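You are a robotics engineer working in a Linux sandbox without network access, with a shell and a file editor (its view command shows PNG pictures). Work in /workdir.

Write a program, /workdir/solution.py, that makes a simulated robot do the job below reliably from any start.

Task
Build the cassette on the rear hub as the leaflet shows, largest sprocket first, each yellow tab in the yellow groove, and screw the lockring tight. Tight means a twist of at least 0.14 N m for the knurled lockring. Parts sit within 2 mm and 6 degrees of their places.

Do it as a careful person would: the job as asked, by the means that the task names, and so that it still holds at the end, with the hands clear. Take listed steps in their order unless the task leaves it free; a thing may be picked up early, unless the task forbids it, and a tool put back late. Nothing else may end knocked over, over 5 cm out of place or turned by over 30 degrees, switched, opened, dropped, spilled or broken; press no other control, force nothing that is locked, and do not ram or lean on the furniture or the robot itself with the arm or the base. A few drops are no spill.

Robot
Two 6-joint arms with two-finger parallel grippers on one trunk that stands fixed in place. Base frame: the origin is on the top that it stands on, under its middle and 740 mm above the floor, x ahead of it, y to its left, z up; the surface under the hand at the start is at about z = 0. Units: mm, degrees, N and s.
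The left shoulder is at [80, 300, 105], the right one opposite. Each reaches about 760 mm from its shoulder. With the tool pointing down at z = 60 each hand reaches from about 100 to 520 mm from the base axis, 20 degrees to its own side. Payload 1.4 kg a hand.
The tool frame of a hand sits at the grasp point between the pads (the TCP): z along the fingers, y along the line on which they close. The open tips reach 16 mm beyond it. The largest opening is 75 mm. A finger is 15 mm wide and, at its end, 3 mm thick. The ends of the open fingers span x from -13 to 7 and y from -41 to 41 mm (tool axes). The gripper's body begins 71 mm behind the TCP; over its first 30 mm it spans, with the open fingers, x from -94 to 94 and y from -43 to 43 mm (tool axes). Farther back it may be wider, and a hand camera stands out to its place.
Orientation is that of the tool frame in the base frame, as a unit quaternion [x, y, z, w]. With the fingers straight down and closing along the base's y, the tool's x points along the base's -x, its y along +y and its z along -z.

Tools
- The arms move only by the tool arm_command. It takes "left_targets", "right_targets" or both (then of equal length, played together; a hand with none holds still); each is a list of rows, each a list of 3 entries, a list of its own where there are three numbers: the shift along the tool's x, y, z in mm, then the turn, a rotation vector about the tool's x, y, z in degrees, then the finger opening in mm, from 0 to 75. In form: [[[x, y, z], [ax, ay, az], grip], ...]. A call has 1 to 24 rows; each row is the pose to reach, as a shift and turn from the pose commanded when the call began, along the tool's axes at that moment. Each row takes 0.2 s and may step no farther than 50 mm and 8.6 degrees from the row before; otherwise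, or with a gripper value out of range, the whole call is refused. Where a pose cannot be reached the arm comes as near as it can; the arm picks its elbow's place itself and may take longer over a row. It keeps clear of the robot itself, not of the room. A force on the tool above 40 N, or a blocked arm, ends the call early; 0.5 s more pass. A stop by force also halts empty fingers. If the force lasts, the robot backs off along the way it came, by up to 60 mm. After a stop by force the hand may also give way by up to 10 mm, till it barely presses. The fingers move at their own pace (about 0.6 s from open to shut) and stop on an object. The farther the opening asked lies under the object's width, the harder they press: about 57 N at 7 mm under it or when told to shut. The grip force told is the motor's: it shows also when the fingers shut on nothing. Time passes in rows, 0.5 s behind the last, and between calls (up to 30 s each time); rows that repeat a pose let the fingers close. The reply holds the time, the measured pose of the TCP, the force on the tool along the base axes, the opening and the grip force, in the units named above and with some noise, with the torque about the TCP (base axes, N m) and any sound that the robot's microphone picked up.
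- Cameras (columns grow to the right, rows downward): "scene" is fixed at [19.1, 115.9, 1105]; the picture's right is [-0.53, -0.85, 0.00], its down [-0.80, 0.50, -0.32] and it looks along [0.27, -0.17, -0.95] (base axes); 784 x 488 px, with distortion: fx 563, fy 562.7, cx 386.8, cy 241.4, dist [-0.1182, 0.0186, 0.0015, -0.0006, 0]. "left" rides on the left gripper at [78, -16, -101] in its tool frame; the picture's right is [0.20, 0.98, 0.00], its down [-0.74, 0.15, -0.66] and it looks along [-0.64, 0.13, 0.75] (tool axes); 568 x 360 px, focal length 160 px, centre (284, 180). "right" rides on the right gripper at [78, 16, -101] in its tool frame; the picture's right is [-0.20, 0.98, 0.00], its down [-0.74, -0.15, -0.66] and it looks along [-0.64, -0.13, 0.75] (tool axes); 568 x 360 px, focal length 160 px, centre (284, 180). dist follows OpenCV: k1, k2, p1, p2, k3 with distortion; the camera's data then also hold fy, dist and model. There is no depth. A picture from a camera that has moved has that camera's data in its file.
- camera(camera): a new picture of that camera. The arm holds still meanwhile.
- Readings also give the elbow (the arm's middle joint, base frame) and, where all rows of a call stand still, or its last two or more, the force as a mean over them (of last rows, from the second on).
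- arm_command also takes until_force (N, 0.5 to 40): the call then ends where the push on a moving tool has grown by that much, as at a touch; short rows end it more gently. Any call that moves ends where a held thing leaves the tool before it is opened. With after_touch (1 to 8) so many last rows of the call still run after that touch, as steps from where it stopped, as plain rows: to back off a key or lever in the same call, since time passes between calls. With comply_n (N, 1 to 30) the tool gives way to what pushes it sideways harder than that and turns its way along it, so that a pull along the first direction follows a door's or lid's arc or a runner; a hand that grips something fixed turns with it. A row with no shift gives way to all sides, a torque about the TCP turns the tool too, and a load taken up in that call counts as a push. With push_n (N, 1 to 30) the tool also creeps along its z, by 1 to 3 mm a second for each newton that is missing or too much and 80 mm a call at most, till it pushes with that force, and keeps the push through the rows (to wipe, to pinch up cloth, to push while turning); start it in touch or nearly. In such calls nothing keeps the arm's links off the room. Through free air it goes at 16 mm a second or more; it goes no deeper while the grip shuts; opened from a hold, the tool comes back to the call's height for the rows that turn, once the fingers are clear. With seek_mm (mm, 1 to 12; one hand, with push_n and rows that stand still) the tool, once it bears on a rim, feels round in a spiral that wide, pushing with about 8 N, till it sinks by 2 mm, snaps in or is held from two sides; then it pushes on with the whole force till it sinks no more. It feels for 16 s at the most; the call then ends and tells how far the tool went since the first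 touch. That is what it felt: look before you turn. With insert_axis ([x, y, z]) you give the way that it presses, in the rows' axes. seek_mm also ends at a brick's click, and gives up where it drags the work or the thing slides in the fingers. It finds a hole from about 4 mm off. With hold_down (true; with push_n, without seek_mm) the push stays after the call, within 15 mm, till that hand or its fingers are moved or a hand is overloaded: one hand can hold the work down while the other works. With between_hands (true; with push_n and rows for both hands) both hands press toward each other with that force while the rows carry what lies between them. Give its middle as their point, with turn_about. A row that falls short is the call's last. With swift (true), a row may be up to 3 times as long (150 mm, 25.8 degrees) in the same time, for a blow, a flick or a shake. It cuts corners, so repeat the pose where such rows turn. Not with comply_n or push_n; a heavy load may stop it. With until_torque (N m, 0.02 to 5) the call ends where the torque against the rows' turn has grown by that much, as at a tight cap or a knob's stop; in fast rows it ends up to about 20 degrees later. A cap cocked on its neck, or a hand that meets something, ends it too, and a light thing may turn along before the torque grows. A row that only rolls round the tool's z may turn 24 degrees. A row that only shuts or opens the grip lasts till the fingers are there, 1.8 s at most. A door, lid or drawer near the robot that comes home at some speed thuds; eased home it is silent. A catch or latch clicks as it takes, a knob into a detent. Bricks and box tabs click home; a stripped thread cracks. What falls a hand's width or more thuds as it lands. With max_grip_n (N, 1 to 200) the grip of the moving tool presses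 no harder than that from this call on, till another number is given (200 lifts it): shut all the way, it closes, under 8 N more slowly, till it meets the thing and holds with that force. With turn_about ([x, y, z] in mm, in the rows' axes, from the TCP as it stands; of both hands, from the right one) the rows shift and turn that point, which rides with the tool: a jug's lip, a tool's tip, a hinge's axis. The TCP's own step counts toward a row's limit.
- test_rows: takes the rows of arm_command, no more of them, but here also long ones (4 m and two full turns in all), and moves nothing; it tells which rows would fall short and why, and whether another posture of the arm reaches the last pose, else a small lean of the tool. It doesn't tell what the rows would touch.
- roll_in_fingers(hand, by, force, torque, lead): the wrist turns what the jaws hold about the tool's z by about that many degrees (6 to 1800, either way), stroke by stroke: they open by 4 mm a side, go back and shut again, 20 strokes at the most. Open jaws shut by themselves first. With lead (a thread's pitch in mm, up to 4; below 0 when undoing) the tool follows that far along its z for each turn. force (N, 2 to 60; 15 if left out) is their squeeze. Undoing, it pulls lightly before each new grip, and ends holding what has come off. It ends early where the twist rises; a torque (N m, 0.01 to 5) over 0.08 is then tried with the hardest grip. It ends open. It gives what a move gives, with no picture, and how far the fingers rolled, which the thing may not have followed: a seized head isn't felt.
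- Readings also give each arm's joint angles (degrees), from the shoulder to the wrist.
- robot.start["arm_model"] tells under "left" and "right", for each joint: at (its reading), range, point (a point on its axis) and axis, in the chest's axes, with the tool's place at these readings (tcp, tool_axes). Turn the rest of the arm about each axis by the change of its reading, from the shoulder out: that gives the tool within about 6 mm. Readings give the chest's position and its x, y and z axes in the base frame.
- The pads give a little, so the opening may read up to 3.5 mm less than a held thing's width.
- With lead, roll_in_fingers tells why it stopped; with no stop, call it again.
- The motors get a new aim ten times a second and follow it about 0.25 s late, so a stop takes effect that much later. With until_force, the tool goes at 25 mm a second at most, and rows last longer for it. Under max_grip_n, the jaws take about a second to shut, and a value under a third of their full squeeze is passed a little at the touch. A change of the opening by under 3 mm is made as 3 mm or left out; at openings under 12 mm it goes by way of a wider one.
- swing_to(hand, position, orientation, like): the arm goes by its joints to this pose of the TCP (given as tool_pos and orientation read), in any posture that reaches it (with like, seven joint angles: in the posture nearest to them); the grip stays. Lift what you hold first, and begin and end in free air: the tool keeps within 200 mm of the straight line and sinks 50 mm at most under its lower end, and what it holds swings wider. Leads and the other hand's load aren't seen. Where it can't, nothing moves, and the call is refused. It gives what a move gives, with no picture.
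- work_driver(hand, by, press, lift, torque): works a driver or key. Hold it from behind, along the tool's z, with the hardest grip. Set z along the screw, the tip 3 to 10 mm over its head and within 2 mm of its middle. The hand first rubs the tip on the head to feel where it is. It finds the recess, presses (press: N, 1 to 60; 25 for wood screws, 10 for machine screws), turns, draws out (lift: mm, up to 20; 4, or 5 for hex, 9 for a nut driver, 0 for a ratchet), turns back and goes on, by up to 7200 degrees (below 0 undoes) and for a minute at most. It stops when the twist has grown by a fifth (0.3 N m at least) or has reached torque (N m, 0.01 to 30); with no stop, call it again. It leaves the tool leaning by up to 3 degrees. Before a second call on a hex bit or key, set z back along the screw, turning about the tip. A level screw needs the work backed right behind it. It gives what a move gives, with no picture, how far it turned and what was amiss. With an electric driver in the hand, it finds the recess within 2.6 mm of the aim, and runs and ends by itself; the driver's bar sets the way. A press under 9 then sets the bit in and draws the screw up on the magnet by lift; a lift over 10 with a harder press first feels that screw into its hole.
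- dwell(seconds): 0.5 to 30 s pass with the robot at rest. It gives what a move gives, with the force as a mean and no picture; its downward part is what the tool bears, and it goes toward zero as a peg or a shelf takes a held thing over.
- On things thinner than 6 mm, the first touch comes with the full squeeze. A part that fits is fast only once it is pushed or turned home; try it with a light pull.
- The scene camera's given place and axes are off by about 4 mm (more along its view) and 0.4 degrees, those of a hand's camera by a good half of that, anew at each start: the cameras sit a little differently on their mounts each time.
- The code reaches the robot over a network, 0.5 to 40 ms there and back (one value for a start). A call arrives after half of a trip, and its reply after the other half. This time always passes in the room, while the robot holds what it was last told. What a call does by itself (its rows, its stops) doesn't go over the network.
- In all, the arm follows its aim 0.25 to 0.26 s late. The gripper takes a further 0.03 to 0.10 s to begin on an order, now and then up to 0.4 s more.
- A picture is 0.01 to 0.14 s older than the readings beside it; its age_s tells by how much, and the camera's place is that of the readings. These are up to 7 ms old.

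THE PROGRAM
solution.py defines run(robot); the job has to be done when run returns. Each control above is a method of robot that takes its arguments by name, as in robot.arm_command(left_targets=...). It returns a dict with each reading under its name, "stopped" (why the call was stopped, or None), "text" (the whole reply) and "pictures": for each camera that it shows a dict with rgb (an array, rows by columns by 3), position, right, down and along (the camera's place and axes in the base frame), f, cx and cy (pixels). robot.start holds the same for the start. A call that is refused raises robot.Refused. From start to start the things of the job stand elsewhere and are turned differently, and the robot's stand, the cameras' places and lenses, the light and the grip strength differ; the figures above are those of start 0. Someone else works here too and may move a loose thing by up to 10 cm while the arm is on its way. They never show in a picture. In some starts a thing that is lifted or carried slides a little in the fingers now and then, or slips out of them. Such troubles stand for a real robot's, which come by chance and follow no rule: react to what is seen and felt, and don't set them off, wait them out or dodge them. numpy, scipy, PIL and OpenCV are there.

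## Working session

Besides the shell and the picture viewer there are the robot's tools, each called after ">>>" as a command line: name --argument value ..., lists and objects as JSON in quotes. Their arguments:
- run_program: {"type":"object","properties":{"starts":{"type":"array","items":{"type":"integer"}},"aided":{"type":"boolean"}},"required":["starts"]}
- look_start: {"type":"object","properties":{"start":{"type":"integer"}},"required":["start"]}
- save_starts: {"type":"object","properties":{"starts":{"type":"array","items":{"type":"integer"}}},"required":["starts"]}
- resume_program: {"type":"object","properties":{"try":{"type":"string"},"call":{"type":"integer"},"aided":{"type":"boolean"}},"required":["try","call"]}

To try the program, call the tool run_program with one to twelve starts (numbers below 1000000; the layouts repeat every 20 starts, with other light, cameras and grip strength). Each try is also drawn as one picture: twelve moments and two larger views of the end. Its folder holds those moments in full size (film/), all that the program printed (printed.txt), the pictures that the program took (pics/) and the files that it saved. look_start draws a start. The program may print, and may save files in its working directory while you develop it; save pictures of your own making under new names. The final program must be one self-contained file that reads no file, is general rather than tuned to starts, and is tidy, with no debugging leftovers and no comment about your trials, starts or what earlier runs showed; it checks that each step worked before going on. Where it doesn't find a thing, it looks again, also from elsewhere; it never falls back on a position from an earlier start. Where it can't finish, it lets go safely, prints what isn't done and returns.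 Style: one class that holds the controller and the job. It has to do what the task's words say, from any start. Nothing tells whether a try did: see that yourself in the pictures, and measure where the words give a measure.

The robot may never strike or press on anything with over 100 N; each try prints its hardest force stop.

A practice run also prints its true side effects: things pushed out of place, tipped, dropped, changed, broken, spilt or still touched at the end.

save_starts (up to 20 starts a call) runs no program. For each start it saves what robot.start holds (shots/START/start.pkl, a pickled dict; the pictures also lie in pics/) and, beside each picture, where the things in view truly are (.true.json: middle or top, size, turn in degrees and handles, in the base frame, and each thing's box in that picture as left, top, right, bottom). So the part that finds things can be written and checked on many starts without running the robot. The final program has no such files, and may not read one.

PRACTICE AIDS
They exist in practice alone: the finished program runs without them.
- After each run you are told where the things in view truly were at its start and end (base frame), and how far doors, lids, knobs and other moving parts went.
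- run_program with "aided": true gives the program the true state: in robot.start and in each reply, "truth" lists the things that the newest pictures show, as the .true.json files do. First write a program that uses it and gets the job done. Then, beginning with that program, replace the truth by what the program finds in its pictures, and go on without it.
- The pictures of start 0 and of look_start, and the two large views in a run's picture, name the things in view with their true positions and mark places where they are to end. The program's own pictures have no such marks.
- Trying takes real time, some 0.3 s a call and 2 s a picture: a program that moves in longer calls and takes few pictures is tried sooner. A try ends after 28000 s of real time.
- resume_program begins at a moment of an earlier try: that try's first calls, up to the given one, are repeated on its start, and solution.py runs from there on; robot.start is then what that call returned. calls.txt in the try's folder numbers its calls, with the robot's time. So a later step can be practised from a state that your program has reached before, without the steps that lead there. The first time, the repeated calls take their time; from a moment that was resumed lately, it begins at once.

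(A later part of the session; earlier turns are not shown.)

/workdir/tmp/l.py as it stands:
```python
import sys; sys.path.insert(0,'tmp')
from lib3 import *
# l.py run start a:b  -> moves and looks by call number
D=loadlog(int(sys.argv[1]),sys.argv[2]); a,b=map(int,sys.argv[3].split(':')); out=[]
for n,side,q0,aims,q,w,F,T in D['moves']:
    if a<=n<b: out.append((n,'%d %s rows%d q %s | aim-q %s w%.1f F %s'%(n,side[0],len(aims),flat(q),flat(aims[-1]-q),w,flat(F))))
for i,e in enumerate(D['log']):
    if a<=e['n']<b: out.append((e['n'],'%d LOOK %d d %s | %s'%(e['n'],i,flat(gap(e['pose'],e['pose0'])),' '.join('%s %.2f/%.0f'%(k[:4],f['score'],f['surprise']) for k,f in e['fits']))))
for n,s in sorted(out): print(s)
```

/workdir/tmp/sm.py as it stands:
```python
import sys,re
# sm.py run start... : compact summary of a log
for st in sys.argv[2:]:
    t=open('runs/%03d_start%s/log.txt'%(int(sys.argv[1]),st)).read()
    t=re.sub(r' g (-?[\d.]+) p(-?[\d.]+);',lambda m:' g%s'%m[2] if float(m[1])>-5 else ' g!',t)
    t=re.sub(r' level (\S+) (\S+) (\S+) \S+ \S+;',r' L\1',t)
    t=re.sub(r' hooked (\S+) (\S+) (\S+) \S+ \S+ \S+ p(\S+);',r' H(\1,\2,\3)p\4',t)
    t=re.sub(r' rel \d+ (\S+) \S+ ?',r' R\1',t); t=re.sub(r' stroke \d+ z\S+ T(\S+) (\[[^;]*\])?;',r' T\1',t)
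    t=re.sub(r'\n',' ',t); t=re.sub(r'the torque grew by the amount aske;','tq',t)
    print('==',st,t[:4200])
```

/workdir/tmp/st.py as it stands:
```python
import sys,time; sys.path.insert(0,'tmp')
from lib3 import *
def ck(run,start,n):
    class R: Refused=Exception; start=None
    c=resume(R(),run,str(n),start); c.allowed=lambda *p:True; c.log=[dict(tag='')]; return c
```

```bash
cd /workdir && cat src/vis.py
```

```text
from itertools import product

import cv2
import numpy as np
from numpy.linalg import inv, norm
from scipy.spatial.transform import Rotation


class Bag:
    def __init__(self, **fields):
        vars(self).update(fields)


# Poses are 4 x 4 matrices, in mm and degrees.


def rvec(M):
    return np.degrees(Rotation.from_matrix(M[:3, :3]).as_rotvec())


def pose(x=0, y=0, z=0, ax=0, ay=0, az=0):
    M = np.eye(4)
    M[:3, :3], M[:3, 3] = cv2.Rodrigues(np.radians(np.array([ax, ay, az], float)))[0], (x, y, z)
    return M


def six(M):
    return np.r_[M[:3, 3], rvec(M)]


def apply(M, P):
    return np.asarray(P) @ M[:3, :3].T + M[:3, 3]


def gap(goal, M):
    """From M to the goal: shift and turn along the base's axes."""
    return np.r_[goal[:3, 3] - M[:3, 3], rvec(goal @ inv(M))]


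def nudged(M, step):
    return pose(*M[:3, 3] + step[:3], *step[3:]) @ pose(0, 0, 0, *rvec(M))


def bearing(v):
    return np.degrees(np.arctan2(v[1], v[0]))


def yaw_of(M):
    return bearing([M[0, 0] + M[1, 1], M[1, 0] - M[0, 1]])


def tilt_of(M):
    return np.degrees(np.arccos(np.clip(M[2, 2], -1, 1)))


def wrap(a, period=360):
    return (a + period / 2) % period - period / 2


def spread(*sigmas):
    return np.diag(np.square(np.array(sigmas, float)))


# Edge models. A row holds a point, its outward normal, its tangent, the height of the wall under it,
# weights on log RGB that give more inside the edge than outside, and a weight on mere brightness steps.
# A part's origin is the middle of its top face, with x towards its yellow tab.

METAL, YELLOW, RED, BLUE = (-1, 0, 1, .5), (.5, .5, -1, 0), (1, -1, 0, 0), (-1, 0, 1, 0)
DARK, LIGHT = (-.33, -.33, -.33, 0), (.33, .33, .33, 0)


def arc(r, angles, colour=DARK, x=0, z=0, out=1, wall=0):
    a = np.radians(angles)
    N = np.c_[np.cos(a), np.sin(a), 0 * a]
    return np.c_[N * r + [x, 0, z], out * N, np.cross([0, 0, 1], N), np.tile([wall, *colour], (len(a), 1))]


def circle(r, n, colour=DARK, **more):
    return arc(r, np.arange(n) * 360 / n, colour, **more)


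def line(a, b, n, normal, colour, wall=0):
    a, b = np.array(a, float), np.array(b, float)
    P = a + (b - a) * ((np.arange(n) + .5) / n)[:, None]
    return np.c_[P, np.tile([*normal, *(b - a) / norm(b - a), wall, *colour], (n, 1))]


def moved(M, model):
    R = M[:3, :3].T
    return np.c_[apply(M, model[:, :3]), model[:, 3:6] @ R, model[:, 6:9] @ R, model[:, 9:]]


def sprocket(teeth, thick):
    pitch = 6.4 / np.sin(np.pi / teeth)
    notch = arc(4, [115, 148, 180, 212, 245], METAL, x=pitch, out=-1, wall=1.8)
    rows = [moved(pose(az=90 + k * 360 / teeth), notch) for k in range(teeth)]
    rows += [moved(pose(az=90 + 180 / teeth), circle(pitch + 2.3, teeth, METAL, wall=1.8)),
             *(arc(r, np.r_[first:330:40] + a, METAL, out=-1, wall=1.8) for r, first in ((16.1, 40), (17.4, 60)) for a in (-4, 4))]
    if teeth >= 20:
        hole = circle(min(5.2, pitch - 36.3), 10, METAL, x=pitch - 13.3, out=-1, wall=1.8)
        rows += [moved(pose(az=a), hole) for a in range(30, 360, 60)]
    rows += [moved(pose(az=9 * s), line((17, 0, 0), (min(26, pitch - 5), 0, 0), 5, (0, s, 0), YELLOW)) for s in (-1, 1)]
    return Bag(name=f'{teeth}-tooth sprocket', kind='sprocket', radius=pitch + 2, thick=thick, rest=16 + thick,
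               edges=np.vstack(rows), colour=METAL, probes=[(pitch - 5.5, pitch + 4.5), (19.5, 12)])


def spacer():
    edges = np.vstack([circle(20.25, 60, RED, wall=2.5), circle(17.7, 60, RED, out=-1, wall=2.5)])
    return Bag(name='spacer', kind='spacer', radius=20.25, thick=2.5, rest=18.5, edges=edges, colour=RED,
               probes=[(19, 24), (19, 14)])


def lockring():
    edges = np.vstack([circle(19.2, 72, BLUE, wall=6.5), circle(8.6, 24, BLUE, out=-1, wall=6.5)])
    return Bag(name='lockring', kind='lockring', radius=19.2, thick=6.5, rest=20.7, edges=edges, colour=(-.4, 0, .4, 0),
               probes=[(15, 25), (15, 25), (14, 3)])


def hub():
    """The origin is the top of the splines, with x towards the yellow groove."""
    side = line((59.75, -56, -121.3), (59.75, 56, -121.3), 24, (1, 0, 0), BLUE, wall=8.7)
    rows = [moved(pose(az=a), side) for a in (90, 180, 270)] + [side[[0, 1, 2, -3, -2, -1]]]
    rows += [line((15.8, 3.9 * s, -35), (15.8, 3.9 * s, -1), 12, (0, s, 0), YELLOW) for s in (-1, 1)]
    rows += [line((r, -2.8, z), (r, 2.8, z), 8, (0, 0, s), YELLOW) for r, z, s in ((15, .3, 1), (15.8, -36.6, -1))]
    return Bag(name='hub', kind='hub', radius=85, thick=121.3, rest=140.8, edges=np.vstack(rows), colour=(-.4, .1, .3, 0),
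               probes=[(54, 88), (45, 88)])


def finger_corners(width, side):
    corners = [(6.2, 0, 15), (-5.6, 0, 14.3), (-36.4, 0, -28.4), (7.4, 2.2, 14.5), (8.9, 6.3, -14.5), (9.8, 21.6, -53.9)]
    return (np.array(corners) + [0, width / 2, 0]) * [1, side, 1]


def finger_edges(width):
    rows = []
    for s in (-1, 1):
        near, far, back, outer, knee, root = finger_corners(width, s)
        rows += [line(near, far, 4, (0, -s, 0), DARK), line(far, back, 16, (0, -s, 0), DARK), line(near, outer, 2, (1, 0, 1), DARK),
                 line(outer, knee, 10, (0, s, 0), DARK), line(knee, root, 14, (0, s, 0), DARK)]
    return np.vstack(rows)


# Pictures.


def sharpened(image):
    """The picture with the edges of a blurred camera steepened to those of a sharp one."""
    detail = image - cv2.GaussianBlur(image, (0, 0), 1.3)
    for amount in np.arange(0, 3, .4):
        sharp = (image + amount * detail).clip(0, 255)
        fine, coarse = (np.hypot(*np.gradient(cv2.GaussianBlur(sharp.mean(2), (0, 0), s))) for s in (.5, 1.5))
        edges = (coarse > np.percentile(coarse, 97)) & (coarse >= .97 * cv2.dilate(coarse, np.ones((3, 3))))
        if np.median(cv2.dilate(fine, np.ones((2, 2)))[edges] / coarse[edges]) > 2.1:
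            break
    return sharp


def make_view(picture):
    image = sharpened(picture['rgb'].astype(np.float32))
    axes = np.array([picture['right'], picture['down'], picture['along']], float).T
    return Bag(image=image, log=np.log(cv2.GaussianBlur(image, (0, 0), .6) + 12), free=np.ones(image.shape[:2], np.float32),
               f=picture['f'], c=np.array([picture['cx'], picture['cy']]) - .5, pose=pose(*picture['position'], *rvec(axes)))


def project(view, P):
    return P[..., :2] / np.maximum(P[..., 2:], 1) * view.f + view.c


def sample(image, uv, how=cv2.INTER_LINEAR):
    uv = uv.clip(-9999, 9999).astype(np.float32)
    return cv2.remap(image, uv[..., 0], uv[..., 1], how)


def patch(view, points, margin):
    """The part of the picture that these points (camera frame) span, widened or narrowed by a margin."""
    mask = np.zeros(view.free.shape, np.uint8)
    hull = cv2.convexHull(project(view, points).clip(-3000, 3000).round().astype(np.int32))
    cv2.fillConvexPoly(mask, hull, 1)
    return cv2.polylines(mask, [hull], True, int(margin > 0), 2 * abs(margin)) > 0


def outline(view, M, model):
    """The model's visible edge points, their pixels and their normals in the picture."""
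    P = model[:, :3].copy()
    P[:, 2] -= model[:, 9] * (((inv(M)[:3, 3] - P) * model[:, 3:6]).sum(1) > 0)
    uv = project(view, apply(M, P))
    t = project(view, apply(M, P + .1 * model[:, 6:9])) - uv
    n = np.c_[t[:, 1], -t[:, 0]] / (norm(t, axis=1)[:, None] + 1e-12)
    n *= np.sign(((project(view, apply(M, P + .1 * model[:, 3:6])) - uv) * n).sum(1))[:, None]
    return P, uv, n


def contrast_of(step, model):
    """How much a step in log RGB across each edge looks like that edge."""
    return np.maximum((step * model[..., 10:13]).sum(-1), model[..., 13] * abs(step.mean(-1)) - (model[..., 13] == 0) - .03)


def score(view, Ms, model, reach=1.3):
    """For each pose: the share of the unhidden edges that show their contrast."""
    P, _, n = outline(view, Ms[0], model)
    uv = project(view, P @ Ms[:, :3, :3].transpose(0, 2, 1) + Ms[:, None, :3, 3])
    inner, outer = uv - reach * n, uv + reach * n
    contrast = contrast_of(sample(view.log, inner) - sample(view.log, outer), model)
    free = sample(view.free, inner) * sample(view.free, outer) > .99
    return ((4 * contrast).clip(-1, 1) * free).sum(1) / np.maximum(free.sum(1), .35 * len(model))


def refine(view, M, model, guess, cov):
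    """Pull the pose M (camera frame) onto the picture's edges; cov tells how far from the guess it may lie."""
    prior, swell = np.diag([0.] * 6 + [6]), 0
    prior[:6, :6] = inv(cov)
    for r in (3, 2, 1.5, 1.2, 1.2):
        P, uv, n = outline(view, M, model)
        s = np.arange(-r - 1, r + 1.01, .25)
        along = uv[:, None] + (s + swell)[None, :, None] * n[:, None]
        tone, colour = sample(view.log, along), sample(view.image, along, cv2.INTER_CUBIC)
        contrast = contrast_of(tone[:, :-8] - tone[:, 8:], model[:, None])
        slope, s = norm(colour[:, 2:-6] - colour[:, 6:-2], axis=2), s[4:-4]
        merit = contrast.clip(0, .3) * (np.sqrt(slope) if r < 2.5 else 1) * np.exp(-.5 * (s / (1.5 * r)) ** 2)
        k = merit.argmax(1)
        away = abs(s - s[k][:, None])
        peak = np.maximum(merit - .6 * merit.max(1)[:, None], 0) * (away < 1.3) + 1e-9 * (away == 0)
        found = uv + (peak @ s / peak.sum(1) + swell)[:, None] * n
        trust = (contrast[np.arange(len(k)), k] / .2).clip(0, 1) ** 2 * (k > 0) * (k < len(s) - 1)
        trust *= sample(view.free, along).min(1) > .99
        for _ in range(3):
            C = apply(M, P)
            depth, nf = np.maximum(C[:, 2:], 1), n * view.f
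            miss = ((project(view, C) - found) * n).sum(1) + swell
            grad = np.c_[nf, -(nf * C[:, :2] / depth).sum(1)] / depth @ M[:3, :3]
            J = np.c_[grad, np.radians(np.cross(P, grad)), np.ones(len(P))]
            w = 2 * trust / (1 + (3 * miss / r) ** 2)
            H = J.T @ (J * w[:, None]) + prior
            x = -np.linalg.solve(H, J.T @ (w * miss) + prior @ np.r_[six(inv(guess) @ M), swell])
            M, swell = M @ pose(*x[:6]), swell + x[6]
    step = six(inv(guess) @ M)
    return Bag(M=M, cov=inv(H)[:6, :6], step=step, surprise=step @ prior[:6, :6] @ step, swell=swell,
               score=score(view, M[None], model)[0], rms=np.sqrt(w @ miss ** 2 / max(w.sum(), 1e-6)))


def search(view, guess, model, cov):
    """The best fit of the model near the guess (camera frame)."""
    pixels = np.sqrt(np.trace(cov[:3, :3]) + np.trace(cov[3:, 3:]) / 4) * view.f / norm(guess[:3, 3])
    if pixels < 1.2:
        return refine(view, guess, model, guess, cov)
    random, x, tries = np.random.default_rng(0), np.zeros((1, 6)), int(np.clip(40 * pixels ** 2, 200, 5000))
    for scale, n, reach in ((1.3, tries, 2.2), (.3, tries // 3, 1.6)):
        x = np.vstack([x, x[random.integers(len(x), size=n)] + scale * random.normal(size=(n, 6)) @ np.linalg.cholesky(cov).T])
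        steps = np.tile(np.eye(4), (len(x), 1, 1))
        steps[:, :3, :3], steps[:, :3, 3] = Rotation.from_rotvec(x[:, 3:], degrees=True).as_matrix(), x[:, :3]
        x = x[np.argsort(-score(view, guess @ steps, model[::1 + len(model) // 130], reach))[:8]]
    return max((refine(view, guess @ pose(*step), model, guess, cov) for step in x[:3]), key=lambda fit: fit.score - fit.surprise / 150)


def tab_angle(view, M):
    """At which angle the sprocket at M (camera frame) shows its yellow tab, or None."""
    uv = project(view, apply(M, [circle(r, 180)[:, :3] for r in (18.3, 19.3)]))
    yellow = sample(view.log, uv).mean(0) @ YELLOW[:3]
    free = sample(view.free, uv).min(0) > .99
    yellow = np.where(free, yellow - np.median(yellow[free]), np.nan) if free.any() else free * np.nan
    bump = np.nan_to_num(sum(np.roll(yellow, k) * (1 if abs(k) < 5 else -.6) for k in range(-10, 11)) / 9)
    return wrap(2 * bump.argmax()) if bump.max() > .2 else None


def candidates(view, thing, count, far):
    """Level poses, nearer than x = far, where the picture shows a round patch of the thing's size and colour."""
    cell, height = 1.5, min(thing.rest, 20)
    X, Y = np.meshgrid(np.arange(40, 640, cell), view.pose[1, 3] + np.arange(-400, 400, cell), indexing='ij')
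    P = apply(inv(view.pose), np.dstack([X, Y, X * 0 + height]))
    uv = project(view, P)
    tint = sample(view.log, uv) @ np.float32(thing.colour[:3])
    free = (sample(view.free, uv) > .99) & (P[..., 2] > 20) & (norm(P, axis=2) < (600 if thing.kind == 'hub' else 330))
    total, known = np.zeros_like(tint), np.zeros_like(tint)
    for radii, way in product(thing.probes, circle(1, 20)[:, :2]):
        inner, outer = (tuple(-(r * way / cell).round().astype(int)) for r in radii)
        both = np.roll(free, inner, (0, 1)) & np.roll(free, outer, (0, 1))
        total += (4 * (np.roll(tint, inner, (0, 1)) - np.roll(tint, outer, (0, 1)))).clip(-1, 1) * both
        known += both
    merit, poses = cv2.GaussianBlur(total / np.maximum(known, 15 * len(thing.probes)), (0, 0), .7) * (X < far), []
    while len(poses) < count and merit.max() > .3:
        k = np.unravel_index(merit.argmax(), merit.shape)
        merit[np.hypot(X - X[k], Y - Y[k]) < 25] = 0
        poses.append(pose(X[k], Y[k], thing.rest))
    return poses


def fallen(view, thing, M):
    """Poses along the line of sight to M in which the part lies on the table or on the board, flat or propped up."""
    eye = view.pose[:3, 3]
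    for floor, tilt, a in [(0, 0, 0), (BOARD, 0, 0), *product([BOARD], (7, 14, 21), range(0, 360, 45))]:
        z = floor + min(thing.rest - BOARD, 2 * thing.thick if thing.kind == 'lockring' else thing.thick) + thing.radius * np.sin(np.radians(tilt))
        yield pose(*eye + (M[:3, 3] - eye) * (z - eye[2]) / (M[2, 3] - eye[2]), az=a) @ pose(ay=tilt) @ pose(az=-a)


def identify(view, thing, M, loose):
    """Fit the thing at a candidate's place; the score is low unless its outline and its yellow mark agree too."""
    guess = inv(view.pose) @ M
    ray = np.r_[inv(guess)[:3, 3], 0, 0, 0]
    if thing.kind == 'hub':
        plate = thing.edges[thing.edges[:, 10] < 0]
        guess = max((guess @ pose(x, y, az=a) for x, y, a in product(*[range(-12, 13, 6)] * 2, range(0, 90, 4))),
                    key=lambda T: score(view, T[None], plate, 3)[0])
        guess = search(view, guess @ pose(z=-121), moved(pose(z=121), plate), spread(4, 4, 6, 3, 3, 3)).M @ pose(z=121)
        if thing.last is not None:
            turn = 90 * round(yaw_of(inv(view.pose @ guess) @ thing.last) / 90)
            return search(view, guess @ pose(az=turn), plate, spread(3, 3, 3, 1, 1, 1))
        fits = [search(view, guess @ pose(az=a), thing.edges, spread(3, 3, 3, 1, 1, 1)) for a in range(0, 360, 90)]
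        for fit in fits:
            groove = thing.edges[len(plate):]
            fit.score = min(fit.score, *(score(view, fit.M[None], rows)[0] + .1 for rows in (groove, groove[:12], groove[12:24])))
            fit.score *= abs(bearing(inv(fit.M)[:3, 3])) < 80
        return max(fits, key=lambda fit: fit.score)
    if thing.kind == 'sprocket':
        guess = guess @ pose(az=tab_angle(view, guess) or 0)
        ray = np.r_[inv(guess)[:3, 3], 0, 0, 0]
    fit = search(view, guess, thing.edges, spread(2, 2, loose, loose, loose, 2.5) + 1e-4 * np.outer(ray, ray))
    fit.score = min(fit.score, score(view, fit.M[None], thing.edges[:len(thing.edges) // 2], 1)[0])
    if thing.kind == 'sprocket':
        angle = tab_angle(view, fit.M)
        fit.score *= angle is not None and abs(angle) < 6
    else:
        fit.score -= .12
    return fit
```

```bash
cd /workdir && cat src/dev.py src/y2.py mk.sh tmp/rp.py; diff old/job_056.py src/job.py; python tmp/l.py 56 120 44:62
```

```text
CAP_CALLS=1400
class Counted:
    def __init__(s,r,n=0): s.r=r; s.n=n; s.start=r.start; s.Refused=r.Refused; s.last=r.start; s.truth={}; s.calls=[]
    def __getattr__(s,k):
        f=getattr(s.r,k)
        def g(**kw):
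            s.n+=1
            if s.n>CAP_CALLS: raise RuntimeError('too many calls')
            r=f(**kw)
            if k not in('camera','test_rows'):
                s.last=r
                if 'out of reach' in r['text']: print('  SHORT',s.n,[l for l in r['text'].split('\n') if 'out of reach' in l][0][50:200])
                if r['stopped']: print(' STOP',s.n,r['stopped'].split('): ')[-1][:34],end=';')
            t=r.get('truth')
            if t: s.truth=t
            return r
        return g
def flat(x): return ' '.join('%.1f'%v for v in np.ravel(x))
class Dev(Cassette):
    verbose=0; mute=('start','down','test')
    def __init__(s,robot):
        s.log=[]; s.moves=[]; s.fits=[]; super().__init__(robot)
    def true(s,t):
        T=s.robot.truth; T=T.get('things',[]) if isinstance(T,dict) else T
        T=[x for x in T if x['name'].startswith(truename(t))]
        if t.kind=='spacer' or t.kind=='lockring': T=sorted(T,key=lambda x:-x['centre'][2])[:1]
        return [(x['centre'],x['yaw'],x['tilt']) for x in T]
    def command(s,arm,aims,**o):
        q=arm.motors; r=super().command(arm,aims,**o); s.moves.append((s.robot.n,arm.side,q,np.array(aims),arm.motors,arm.width,s.robot.last[arm.side+'_ft_force'],np.array(s.robot.last[arm.side+'_wrist_torque']))); return r
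    def note(s,what,a,*m):
        n=s.robot.n
        if what=='picture':
            s.fits=[]; v=m[0]
            s.log.append(dict(n=n,tag='',side=a.side,rgb=v.image.astype(np.uint8),free=v.free>.5,pose0=v.pose,q=a.q,motors=a.motors,offset0=a.offset,mount=a.mount,width=a.width,truth=s.robot.truth,fits=s.fits))
        elif what=='looked':
            s.log[-1].update(pose=m[0].pose,offset=a.offset,held=a.held and a.held.name,hold=a.held and a.hold,things=[(t.name,t.M) for t in s.things],stack=[(t.name,t.seat) for t in s.stack],doubt=np.sqrt(np.diag(s.doubt)))
            if s.verbose: print('  look',n,len(s.log)-1,a.side[0],flat(gap(m[0].pose,s.log[-1]['pose0'])),'|',*['%s %.2f/%.0f'%(k[:3],f['score'],f['surprise']) for k,f in s.fits])
        elif what=='fit': s.fits.append((a.name,{k:v for k,v in vars(m[0]).items()}))
        elif what=='held':
            s.fits.append(('held',vars(m[0]))); s.fits.append(('slid',vars(m[1])))
        elif what=='candidate':
            if s.verbose>1 and m[1].score>.45: print('   cand',a.name[:3],flat(m[0][:2,3]),'%.2f %.2f'%(m[1].score,m[2]))
        elif what=='plan':
            p=m[0]; print('#%d'%n,a.name[:2],'%s%d,%d'%(p.arm.side[0],p.lean,p.way[1])+' rescue'*(not p.direct),end=';'); s.save('%d'%n)
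        elif what=='salvage':
            p=m[0]; print('#%d'%n,a.name[:2],'salvage',p.arm.side[0],'slope',p.slope,'home',flat(p.home[:2,3]),'take',flat((a.M@p.grip)[:3,2]),'true',s.near(a),end=';'); s.save('%d'%n)
        elif what=='askew':
            print(' askew %.2f'%m[0],flat(six(inv(s.hub.M)@m[1])),'t%.0f'%tilt_of(m[1]),'hub',flat(s.hub.M[:3,3]),s.true(a),end=';')
        elif what=='gripped':
            p=m[0]; s.log[-1]['tag']='grip '+a.name[:3]; print(' g %.1f p%.1f'%(p.arm.width-p.width,m[1]),end=';')
        elif what=='released':
            s.log[-1]['tag']='rel '+a.name[:3]; t=s.true(a); want=140.8+a.seat-(a.thick/2 if a.kind!='lockring' else 5.85)
            print(' bare'*m[1]+' rel',len(s.log)-1,'%.2f %.1f'%(m[0].score,m[0].step[2]),'' if t and abs(t[0][0][2]-want)<1.2 else 'TRUE %s want %.1f'%(t,want))
        elif what=='spotted':
            if a.last is not None: print(' spotted',len(s.log)-1,flat(a.M[:3,3]-a.M[:3,2]*a.thick/2),'y%.0f t%.0f'%(yaw_of(a.M)+90,tilt_of(a.M)),s.near(a),end=';')
        elif what=='stroke':
            if m[1] or s.verbose: print(' stroke',m[0],'z%.1f'%a.seat,'T%.2f'%m[1],s.true(a)[:1] if m[1]>.2 or s.verbose else '',end=';')
        elif what in s.mute: pass
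        else: print(' '+what,*[flat(x) if isinstance(x,np.ndarray) else '%.2f'%x if isinstance(x,float) else x for x in (a,*m)],end=';')
    def near(s,t):
        T=s.robot.truth; T=T.get('things',[]) if isinstance(T,dict) else T
        T=sorted([x for x in T if x['name'].startswith(truename(t))],key=lambda x:norm(np.array(x['centre'])-t.M[:3,3]))[:1]
        return [(flat(x['centre']),x['yaw'],x['tilt']) for x in T]
    def check(s,a):
        t=s.true(a)
        if t and abs(t[0][0][2]-(140.8+a.seat-a.thick/2))>1.6: raise Trouble('not seated')
    def dump(s):
        for e in s.log:
            if e['rgb'].ndim==3: e['rgb']=cv2.imencode('.png',e['rgb'])[1]; e['free']=np.packbits(e['free'])
        pickle.dump(dict(log=s.log,moves=s.moves,arms=[{k:v for k,v in vars(a).items() if k!='held'} for a in s.arms]),open('log.pkl','wb'))
    def save(s,tag):
        d={k:x for k,x in vars(s).items() if k not in('robot','log','moves','fits')}
        class P(pickle.Pickler):
            def persistent_id(_,o):
                if isinstance(o,Bag):
                    if id(o) not in ids: ids[id(o)]=len(bags); bags.append(o)
                    return ids[id(o)]
        ids={};bags=[]
        with open('ck_%s.pkl'%tag,'wb') as f:
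            P(f).dump((d,s.robot.n)); k=0
            while k<len(bags): P(f).dump(vars(bags[k])); k+=1
def resume(robot,run,tag,start='*'):
    bags={}
    class U(pickle.Unpickler):
        def persistent_load(_,k): return bags.setdefault(k,Bag())
    with open(glob.glob('/workdir/runs/%03d_start%s/ck_%s.pkl'%(run,start,tag))[0],'rb') as f:
        d,n=U(f).load(); k=0
        while k<len(bags): vars(bags[k]).update(U(f).load()); k+=1
    c=Dev.__new__(Dev); vars(c).update(d); [vars(a).setdefault('astray',False) for a in c.arms]; c.robot=Counted(robot,n); c.log=[]; c.moves=[]; c.fits=[]; return c
def loadlog(run,start='*'):
    D=pickle.load(open(glob.glob('/workdir/runs/%03d_start%s/log.pkl'%(run,start))[0],'rb'))
    for e in D['log']: e['rgb']=cv2.imdecode(e['rgb'],1); e['free']=np.unpackbits(e['free']).reshape(360,568)
    return D
import contextlib, sys, traceback
@contextlib.contextmanager
def logged():
    out=sys.stdout; f=sys.stdout=open('log.txt','w',buffering=1)
    try: yield
    except Trouble as e: print('TROUBLE',e)
    except Exception: traceback.print_exc(file=f)
    finally:
        sys.stdout=out; f.close(); print(open('log.txt').read()[-120:])
def run(robot):
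    with logged():
        c=Dev(Counted(robot))
        try: c.build()
        finally: c.dump()
cd /workdir; cat src/vis.py src/job.py src/dbg.py src/dev.py > tmp/lib3.py; cat tmp/lib3.py src/$1.py > solution.py; python -c "import ast;ast.parse(open('solution.py').read())"
from st import *
import re
# rp.py run start [last look]: replay the filter over the logged pictures
run,st=int(sys.argv[1]),int(sys.argv[2]); D=loadlog(run,st); L=D['log']
n0=min(int(re.findall(r'ck_(\d+)',p)[0]) for p in glob.glob('runs/%03d_start%d/ck_*.pkl'%(run,st))); c=ck(run,st,n0)
ev=sorted([(m[0],0,m) for m in D['moves'] if m[0]>n0]+[(e['n'],i,e) for i,e in enumerate(L) if e['n']>n0 and 'pose' in e],key=lambda t:t[0])
S=[]; miss=0; tot=0; dd=[]
class R: n=0; truth={}
c.robot=R()
for n,i,e in ev:
    if not i:
        a=c.arms[e[1]=='right']; tr=abs(e[4]-e[2]); c.loosen(a,*.01+1.2*np.tanh(tr/30)+np.minimum(tr,[.15,0,0,0,.15,.15]))
        if e[5]<a.width-3 and not getattr(a,'h',0):
            t=min([t for t in c.parts if t.M is not None],key=lambda t:norm(t.M[:3,3]-c.tool(a)[:3,3]))
            if norm(t.M[:3,3]-c.tool(a)[:3,3])<50 and t not in c.stack: c.loosen(t,1.5,1.5,.25,.7,.7,2)
        a.width=e[5]; continue
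    a=c.arms[e['side']=='right']; a.q=e['q']; a.h=e['held']; v=logview(e); v.pose=p0=c.tool(a)@a.mount
    pend=[]
    for t,(nm,M) in zip(c.things,e['things']):
        if M is None: t.M=None; t in c.stack and c.stack.remove(t)
        elif t.M is None:
            if M[2,3]>90 and t is not c.hub:
                hubM=e['things'][0][1]; c.put(t,c.hub.M@inv(hubM)@M,.2,.2,.2,.1,.1,1,like=c.hub); c.stack.append(t)
            else: c.put(t,p0@inv(e['pose'])@M,3,3,.15,.1,.1,3)
    names=list(dict.fromkeys(k for k,f in e['fits']))
    covered=[p for k,p in enumerate(c.stack[:-1]) if k and (p.kind=='spacer' or k<len(c.stack)-2)]
    w={t:c.worth(v,t)*(.4 if t.kind=='spacer' else 1) for t in c.things if t.M is not None and t not in covered}
    marks=sorted((t for t in w if w[t]>6),key=w.get,reverse=True)[:6]
    if 'hub' in names and c.hub not in marks and c.hub.M is not None: marks.append(c.hub)
    c.fits=[]; f=c.locate_all(a,v,marks); ok=[(k,x) for k,x in c.fits if x['score']>.5]
    S+=[x['surprise'] for k,x in ok]; old={k for k,x in e['fits'] if x['score']>.6 and x['surprise']<40 and k not in('held','slid')}
    lost=old-{t.name for t in f}; 
    rel=[gap(inv(v.pose)@t.M,inv(e['pose'])@e['things'][c.things.index(t)][1]) for t in f]
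    if rel: dd.append(norm(rel[0][:3]))
    if any(x['surprise']>14 for k,x in ok) or lost&{t.name for t in marks}:
        print(st,i,n,flat(gap(v.pose,p0)),'|',' '.join('%s %.2f/%.0f'%(k[:4],x['score'],x['surprise']) for k,x in c.fits)[:170],'FOUND',[t.name[:4] for t in f],flush=True)
    if len(sys.argv)>3 and i>=int(sys.argv[3]): break
print(st,len(S),np.percentile(S,[50,90,99,99.7]),'rel diff',np.percentile(dd,[50,90,99]))
132c132
<         self.loosen(arm, *.01 + .04 * travel + np.minimum(travel, [.15, 0, 0, 0, .15, .15]))
---
>         self.loosen(arm, *.01 + 1.2 * np.tanh(travel / 30) + np.minimum(travel, [.15, 0, 0, 0, .15, .15]))
288c288
<         if fit.score < least or fit.surprise > 40:
---
>         if fit.score < least or fit.surprise > 30:
319c319
<         """Fit these things one after another. If few agree with the first, which may be a tooth off, begin with another."""
---
>         """Fit these things one after another. If they disagree, the first may be a tooth off or have been moved: begin with another."""
333,334c333,334
<             outcomes.append((sum(fit.score - fit.surprise / 100 for fit in fits.values()), [*fits], beliefs()))
<             if len(fits) > .6 * len(things):
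---
>             outcomes.append((sum(fit.score - fit.surprise / 40 for fit in fits.values()), [*fits], beliefs()))
>             if sum(fit.surprise < 12 for fit in fits.values()) > .6 * len(things):
506c506
<             full = part.thick + (1.4 + lean / 50 if wide else 2.5 if part.thick < 4 else .5 if keyed else -.5)
---
>             full = part.thick + (1.3 + lean / 50 if wide else 2.5 if part.thick < 4 else .3 if keyed else -.5)
508c508,509
<             floor = part.rest - part.thick if part.kind == 'spacer' and abs(turn) > 40 else BOARD
---
>             along = abs(wrap(yaw + yaw_of(part.M) - yaw_of(self.hub.M), 180))
>             floor = part.rest - part.thick if part.kind == 'spacer' and along > 45 else BOARD
512a514
>             cost += (keyed and not wide) * max(0, along - 20) / 4  # the fingers may shut on the rails of its rest
575c577
<         arm, part, within = plan.arm, plan.part, .6 if plan.wide else 1
---
>         arm, part, within = plan.arm, plan.part, .5 if plan.wide else 1
584c586
<             self.settle(arm, part.M, inv(plan.grip), (1.6, 1.6, within / 2, 1, 1, 2.5))
---
>             self.settle(arm, part.M, inv(plan.grip), (1.6, 1.6, .1 + .4 * within, 1, 1, 2.5))
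904c906
<         except (Trouble, self.robot.Refused, np.linalg.LinAlgError) as trouble:
---
>         except (Trouble, self.robot.Refused, ValueError) as trouble:
44 l rows4 q 7.7 21.5 100.0 40.3 64.8 -50.1 | aim-q -0.1 -1.0 -1.1 0.3 -0.2 0.0 w41.9 F -0.1 -1.2 -3.0
45 l rows20 q 50.3 38.4 43.4 62.8 79.8 -16.9 | aim-q -0.1 0.4 -0.4 -0.7 -0.2 0.0 w41.9 F -0.6 0.9 -1.8
46 l rows6 q 57.2 38.1 45.7 61.4 98.5 -21.5 | aim-q 0.3 0.1 -1.0 -0.3 0.6 -0.4 w41.9 F 0.4 0.5 -0.9
47 LOOK 12 d 1.3 1.2 -2.5 0.4 0.3 -0.1 | held 0.54/0 slid 0.55/0 hub 0.97/0
48 l rows3 q 58.1 37.4 48.0 60.0 100.0 -21.0 | aim-q 0.1 -1.3 -0.6 -0.9 0.2 0.2 w41.9 F 1.7 -1.2 -0.5
49 l rows2 q 58.4 36.9 49.2 58.0 100.2 -21.1 | aim-q 0.1 -1.9 1.0 -1.6 0.2 0.4 w41.9 F 1.6 -2.5 -0.7
50 LOOK 13 d -2.3 -1.4 -0.4 0.0 -0.0 -0.3 | held 0.59/0 slid 0.59/0 hub 1.00/2 18-t 0.61/0 spac 0.93/0
51 l rows3 q 58.2 37.0 49.0 57.8 101.2 -21.0 | aim-q 0.1 -0.9 -0.1 -0.9 0.4 0.4 w41.9 F -1.1 1.4 -1.9
52 l rows3 q 58.2 37.0 49.5 57.9 101.2 -20.9 | aim-q -0.0 -0.7 -0.8 -0.3 0.4 0.3 w41.9 F -1.1 3.2 -3.0
53 l rows3 q 58.2 36.6 49.8 57.4 101.3 -21.0 | aim-q -0.1 -1.4 -0.6 -0.6 0.4 0.2 w41.9 F 1.1 -0.8 -1.3
54 l rows1 q 58.3 36.6 49.7 57.4 101.3 -20.9 | aim-q -0.2 -0.8 -0.2 -0.6 -0.2 -0.1 w41.9 F 0.4 -0.9 -0.2
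55 l rows4 q 58.3 37.0 49.9 57.3 101.4 -20.9 | aim-q -0.1 0.5 -0.5 -0.5 -0.2 0.1 w41.9 F -0.7 0.1 -2.0
56 l rows4 q 58.3 37.1 49.8 57.7 101.4 -20.9 | aim-q -0.1 0.3 -0.1 -1.0 -0.1 0.0 w41.9 F -0.3 0.7 -0.4
57 l rows4 q 57.5 36.8 51.2 56.8 100.3 -21.1 | aim-q -1.4 0.8 -0.3 -0.7 1.8 -1.1 w41.9 F -2.6 -3.0 3.3
58 l rows8 q 57.1 35.5 53.4 55.0 99.0 -22.0 | aim-q -1.4 -0.7 -0.7 0.7 2.2 -1.6 w41.9 F -2.8 -1.7 -2.2
59 l rows5 q 57.1 36.8 51.1 56.9 99.0 -21.8 | aim-q -1.2 -0.1 0.8 -1.2 3.0 -0.2 w41.9 F -1.5 -3.8 3.8
60 l rows6 q 52.3 41.1 43.4 62.9 86.8 -18.6 | aim-q -1.1 0.3 0.2 -0.8 1.6 -0.2 w41.9 F -4.9 2.4 -2.7
61 LOOK 14 d -1.4 -1.2 0.5 -0.3 0.2 -0.4 | held 0.55/0 slid 0.55/0 hub 0.97/1
```

```bash
cd /workdir && sed -e 's/if any(x\[.surprise.\]>14 for k,x in ok) or lost&{t.name for t in marks}:/if True:/' tmp/rp.py > tmp/rp2.py && sed -i "s/print(st,i,n,flat(gap(v.pose,p0)),/print(st,i,n,flat(gap(v.pose,p0)),'vs log',flat(gap(inv(v.pose)@c.hub.M,inv(e['pose'])@e['things'][0][1])),'sd',flat(np.sqrt(np.diag(c.doubt))[a.slot]),/" tmp/rp2.py && python tmp/rp2.py 56 120 14; python tmp/l.py 56 120 10:47 | grep LOOK
```

```text
120 8 33 4.3 -0.3 1.6 -0.2 -0.2 0.1 vs log 0.0 -0.0 -0.0 0.0 -0.0 -0.0 sd 0.4 0.8 1.1 0.4 0.2 0.3 | 28-t 0.92/1 24-t 0.63/0 16-t 0.79/0 12-t 0.66/0 FOUND ['28-t', '24-t', '16-t', '12-t']
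120 9 35 1.2 -0.5 0.0 0.0 0.0 -0.1 vs log 0.0 -0.0 -0.0 0.0 -0.0 -0.0 sd 0.4 0.8 1.1 0.4 0.2 0.3 | 28-t 0.81/1 16-t 0.64/1 FOUND ['28-t', '16-t']
120 10 37 -0.0 -0.1 0.2 0.0 0.0 0.0 vs log 0.0 0.0 -0.0 0.0 -0.0 -0.0 sd 0.4 0.8 1.1 0.4 0.2 0.3 | 28-t 0.77/1 FOUND ['28-t']
120 11 43 0.1 -1.0 -0.1 0.1 0.0 -0.2 vs log 0.4 0.8 -0.2 -0.1 0.0 -0.1 sd 0.4 0.8 1.1 0.4 0.3 0.4 | 28-t 0.75/1 FOUND ['28-t']
120 12 47 13.2 18.8 -10.8 4.4 0.6 2.4 vs log -21.1 25.5 5.5 -4.1 -1.9 -1.2 sd 0.6 0.9 1.3 0.8 0.9 1.0 | hub 0.49/0 lock 0.34/4 26-t 0.35/12 14-t 0.53/12 22-t 0.20/0 18-t 0.04/0 lock 0.34/4 26-t 0.35/12 14-t 0.53/12 22-t 0.20/0 18-t 0.04/0 hub 0.21/9 26-t 0.35/12 14-t 0.53/1 FOUND ['14-t']
120 13 50 -1.2 -1.4 0.4 0.1 -0.2 -0.8 vs log -20.9 24.8 5.8 -3.9 -1.5 -1.6 sd 0.6 0.9 1.3 0.8 0.8 0.9 | hub 0.16/14 14-t 0.51/2 lock 0.09/0 14-t 0.51/2 lock 0.09/0 hub 0.07/6 lock 0.17/1 hub 0.16/14 14-t 0.51/2 FOUND ['14-t']
120 14 61 0.0 0.0 0.0 0.0 -0.0 0.0 vs log -27.0 21.7 5.5 -3.6 -2.6 -1.2 sd 0.8 0.9 1.3 0.9 1.1 1.0 | hub 0.23/8 22-t 0.42/5 22-t 0.42/5 hub 0.23/8 FOUND []
120 14 [ 1.03 12.38 12.38 12.38] rel diff [ 0.19 51.43 51.74]
12 LOOK 2 d -6.0 2.4 -1.5 0.3 -0.1 -1.0 | lock 1.00/1 hub 1.00/3 spac 0.99/0 spac 0.96/0 14-t 0.87/0
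16 LOOK 3 d -0.5 6.8 -2.6 -0.9 -0.2 -2.2 | hub 0.97/1 spac 1.00/0 spac 0.99/0 12-t 0.85/0 16-t 0.92/0 spac 0.91/0
19 LOOK 4 d 1.0 -5.3 2.0 -0.2 -0.4 0.9 | 16-t 0.89/1 spac 0.96/1 spac 0.85/1 20-t 0.94/1
23 LOOK 5 d -0.0 1.6 1.5 -0.1 -0.4 1.1 | 14-t 1.00/0 lock 1.00/1 18-t 0.98/0 26-t 0.91/0 22-t 0.93/0
26 LOOK 6 d -0.9 -3.5 -0.0 -0.1 0.2 -0.6 | hub 0.95/1 22-t 0.89/1 26-t 0.86/3 14-t 1.00/1 lock 1.00/0 18-t 0.96/1
30 LOOK 7 d 3.4 1.7 -2.6 0.5 0.3 -0.4 | hub 0.91/2 12-t 1.00/0 26-t 0.53/0 28-t 0.94/0 24-t 0.87/0
33 LOOK 8 d 4.1 0.1 1.7 -0.2 -0.2 0.1 | 28-t 0.92/1 24-t 0.63/0 16-t 0.79/0 12-t 0.66/0
35 LOOK 9 d 1.2 -0.5 -0.0 0.0 0.0 -0.1 | 28-t 0.81/1 16-t 0.64/1
37 LOOK 10 d -0.0 -0.1 0.2 0.0 0.0 0.1 | 28-t 0.77/1
43 LOOK 11 d -0.0 -0.7 -0.0 -0.0 0.0 -0.1 | 28-t 0.74/0
```

```bash
cd /workdir && ls runs/056_start120 | head -30; ls runs/056_start120/pics | head -5; ls runs/056_start120/pics | wc -l; head -c 1500 runs/056_start120/calls.txt; echo; cat tmp/mock.py; awk 'length>120' src/vis.py src/job.py | wc -l; python -m black --version; python -m pyflakes --version; python --version; df -h /workdir | tail -1; nproc
```

```text
calls.txt
ck_103.pkl
ck_176.pkl
ck_202.pkl
ck_293.pkl
ck_31.pkl
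ck_319.pkl
ck_350.pkl
ck_378.pkl
ck_446.pkl
ck_477.pkl
ck_508.pkl
ck_539.pkl
ck_568.pkl
ck_598.pkl
ck_633.pkl
ck_65.pkl
ck_679.pkl
film
film.png
log.pkl
log.txt
pics
printed.txt
solution.py
000_left.json
000_left.png
000_right.json
000_right.png
000_scene.json
414
1 3.1 s arm_command
2 5.8 s arm_command
3 8.6 s arm_command
4 9.9 s arm_command
5 12.7 s arm_command
6 12.7 s camera
7 15.1 s arm_command
8 19.1 s arm_command
9 19.1 s camera
10 22.2 s arm_command
11 25.8 s arm_command
12 25.8 s camera
13 30.5 s arm_command
14 31.8 s arm_command
15 36.2 s arm_command
16 36.2 s camera
17 39.0 s arm_command
18 41.9 s arm_command
19 42.0 s camera
20 47.7 s arm_command
21 49.0 s arm_command
22 52.0 s arm_command
23 52.0 s camera
24 54.7 s arm_command
25 57.7 s arm_command
26 57.7 s camera
27 61.1 s arm_command
28 62.4 s arm_command
29 66.8 s arm_command
30 66.8 s camera
31 68.1 s test_rows
32 71.7 s arm_command
33 71.7 s camera
34 73.5 s arm_command
35 73.5 s camera
36 74.8 s arm_command
37 74.8 s camera
38 76.0 s arm_command
39 77.2 s arm_command
40 78.3 s arm_command
41 79.0 s arm_command
42 81.0 s arm_command
43 81.0 s camera
44 82.4 s arm_command
45 87.0 s arm_command
46 88.7 s arm_command
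47 88.7 s camera
48 90.1 s arm_command
49 91.1 s arm_command
50 91.1 s camera
51 92.6 s arm_command
52 93.9 s arm_command
53 95.0 s arm_command
54 95.7 s arm_command
55 97.1 s arm_command
56 98.4 s arm_command
57 99.8 s arm_command
58 101.9 s arm_command
59 103.4 s arm_command
60 105.2 s arm_command
61 105.2 s camera
62 107.0 s arm_command
63 108.5 s arm_command
64 108.5 s camera
65 109.1 s test_rows
66 114.5 s arm_command
67 119.9 s arm_command
68 120.8 s arm_command
69 120.8 s camera
70 122.5 s arm_command
71 122.6 s camera
72 124.2 s arm_command
73 124.2
import sys,time,os; sys.path.insert(0,'tmp')
from lib3 import *
class R:
    Refused=KeyError
    def __init__(s): s.start=pickle.load(open('shots/0/start.pkl','rb')); s.w={'left':75,'right':75}; s.obj=0
    def test_rows(s,**k): return dict(text='')
    def arm_command(s,**k):
        side='left' if 'left_targets' in k else 'right'; a=c.arms[side=='right']; rows=k[side+'_targets']; assert 0<len(rows)<25
        P=np.eye(4)
        for r in rows:
            Q=pose(*r[0],*r[1]); d=six(inv(P)@Q); assert norm(d[:3])<50 and norm(d[3:])<8.6,d; P=Q; assert 0<=r[2]<=75
        M=forward(a,a.aim)[0]@P; q=solve(a,M,a.aim,-30)[0]; q=np.clip(a.motors,q-FRICTION,q+FRICTION); q[5]=a.motors[5] if len(rows)==3 and a.grip==0 else q[5]; M=forward(a,q)[0]; g=rows[-1][2]
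        w=max(g,s.obj-1) if g<s.obj-5 else g
        return {'clock':c.robot.n*1.3,'stopped':None,'text':'',side+'_tool_pos':M[:3,3],side+'_orientation':Rotation.from_matrix(M[:3,:3]).as_quat(),side+'_joint angles':np.insert(q,2,0),side+'_width':w,side+'_wrist_torque':[0,0,np.random.rand()*.4],side+'_ft_force':[0,0,0]}
class Mk(Dev):
    def look(s,arm,target=None): s.robot.n+=1; s.log.append(dict(tag='')); return Bag(found=s.things)
    def pick(s,plan): s.robot.r.obj=plan.width; Dev.pick(s,plan)
    def spot_on_hub(s,v,p,least):
        if p.kind=='spacer' and not hasattr(s,'once'): s.once=1; s.put(p,s.hub.M@pose(z=-9),0,0,0,0,0,0)
        else: s.put(p,s.hub.M@pose(z=p.seat),0,0,0,0,0,0); s.stack.append(p); print()
    def save(s,t): pass
    def hook(s,p,side): Dev.hook(s,p,side); return True
    def spot(s,arm,v,things):
        for t in things: t.M=t.home
B={28:(425,185,-82),26:(428,-448,-104),24:(435,40,-85),22:(438,-310,-73),20:(285,200,-99),18:(295,-465,-78),16:(310,85,-96),14:(320,-358,-106),12:(320,-8,-80)}
c=Mk(Counted(R())); sx,sy=0,100
c.hub.home=pose(350+sx,-130+sy,140.8,az=180); k=0
for t in c.parts:
    if t.kind=='sprocket': x,y,a=B[int(t.name[:2])]; t.home=pose(x+sx,y+sy,t.rest,az=a-90)
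    elif t.kind=='spacer': t.home=pose(226+sx,94-75*k+sy,t.rest); k+=1
    else: t.home=pose(328+sx,-266+sy,t.rest)
c.robot.truth=[]; c.build(); print('DONE',c.robot.n)
64
Python 3.13.15
/dev/vda        252G  8.9G   73G  11% /
2
python3.13: No module named black
python3.13: No module named pyflakes
```

```bash
cd /workdir && python tmp/sm.py 56 120 124 133 | cut -c1-420
```

```text
== 120 #31 28 l32,20; g2.0 L-0.6 H(-0.6,0.2,0.4)p1.8 R0.81 #65 sp r14,40; g3.0 H(0.0,-0.3,-5.3)p3.4 R0.95 #103 26 r14,-60; g2.3 g0.4 g1.7 L1.3 L-0.4 H(-0.4,0.2,1.7)p1.7 R0.61  other 0.46 0.1 -0.4 -29.5 -0.0 -0.1 0.2;#176 sp r14,40; g2.6 H(-0.0,0.1,-5.7)p2.8 R0.99 #202 24 r22,100; g! g1.2 g1.8 L-0.4 L-6.7 H(-6.7,-0.6,2.9)p1.4 L-0.3 H(-0.3,-0.0,1.2)p1.5 R0.73 #293 sp r14,40; g2.4 H(0.0,0.0,-4.9)p2.6 R0.99 #319 22 r14,-
== 124 #31 28 l14,20; g2.3 g1.4 L-0.3 H(-0.3,0.1,0.1)p1.1 R0.93 #82 sp l14,0; g2.3 H(0.0,-0.2,-4.8)p2.4 R0.96 #119 26 r14,-20; g2.2 L-0.5 H(-0.5,0.3,1.8)p2.4 R0.77 #155 sp l14,-40; g2.1 H(0.1,-0.1,-7.5)p2.2 R0.99 #184 24 l14,20; g1.5 L-0.1 H(-0.1,-0.1,0.4)p1.4 R0.70 #213 sp l14,-40; g2.2 H(0.2,0.0,-5.5)p2.4 R0.97 #247 22 r14,-20; g2.0 L-0.0 H(-0.0,-0.1,1.1)p2.0 R0.71 #288 sp r20,10; g1.9 H(-0.2,-0.2,-7.0)p2.1 R1.00 #
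== 133 #30 28 r24,-60; g3.5 g1.4 L1.7 L-1.8 H(-1.8,0.1,1.6)p0.9 L2.2 L2.0 L-1.1 H(-1.1,0.2,1.6)p0.8 L2.2 L2.1 L-0.9 H(-0.9,0.3,1.5)p1.0 R0.84 #116 sp r14,40; g2.6 H(0.2,0.0,-6.5)p2.7 R1.00 #146 26 r14,-60; g1.5 L1.3 L-0.5 H(-0.5,-0.0,2.0)p1.4 R0.83 #188 sp r14,40; g2.0 H(0.1,-0.1,-5.5)p2.3 R0.96 #218 24 r14,-20; g1.4 L-0.1 H(-0.1,0.4,1.4)p1.1 R0.87 #247 sp r14,40; g2.7 H(-0.2,-0.0,-4.6)p3.0 R1.00 #275 22 r14,60; g1.6
```

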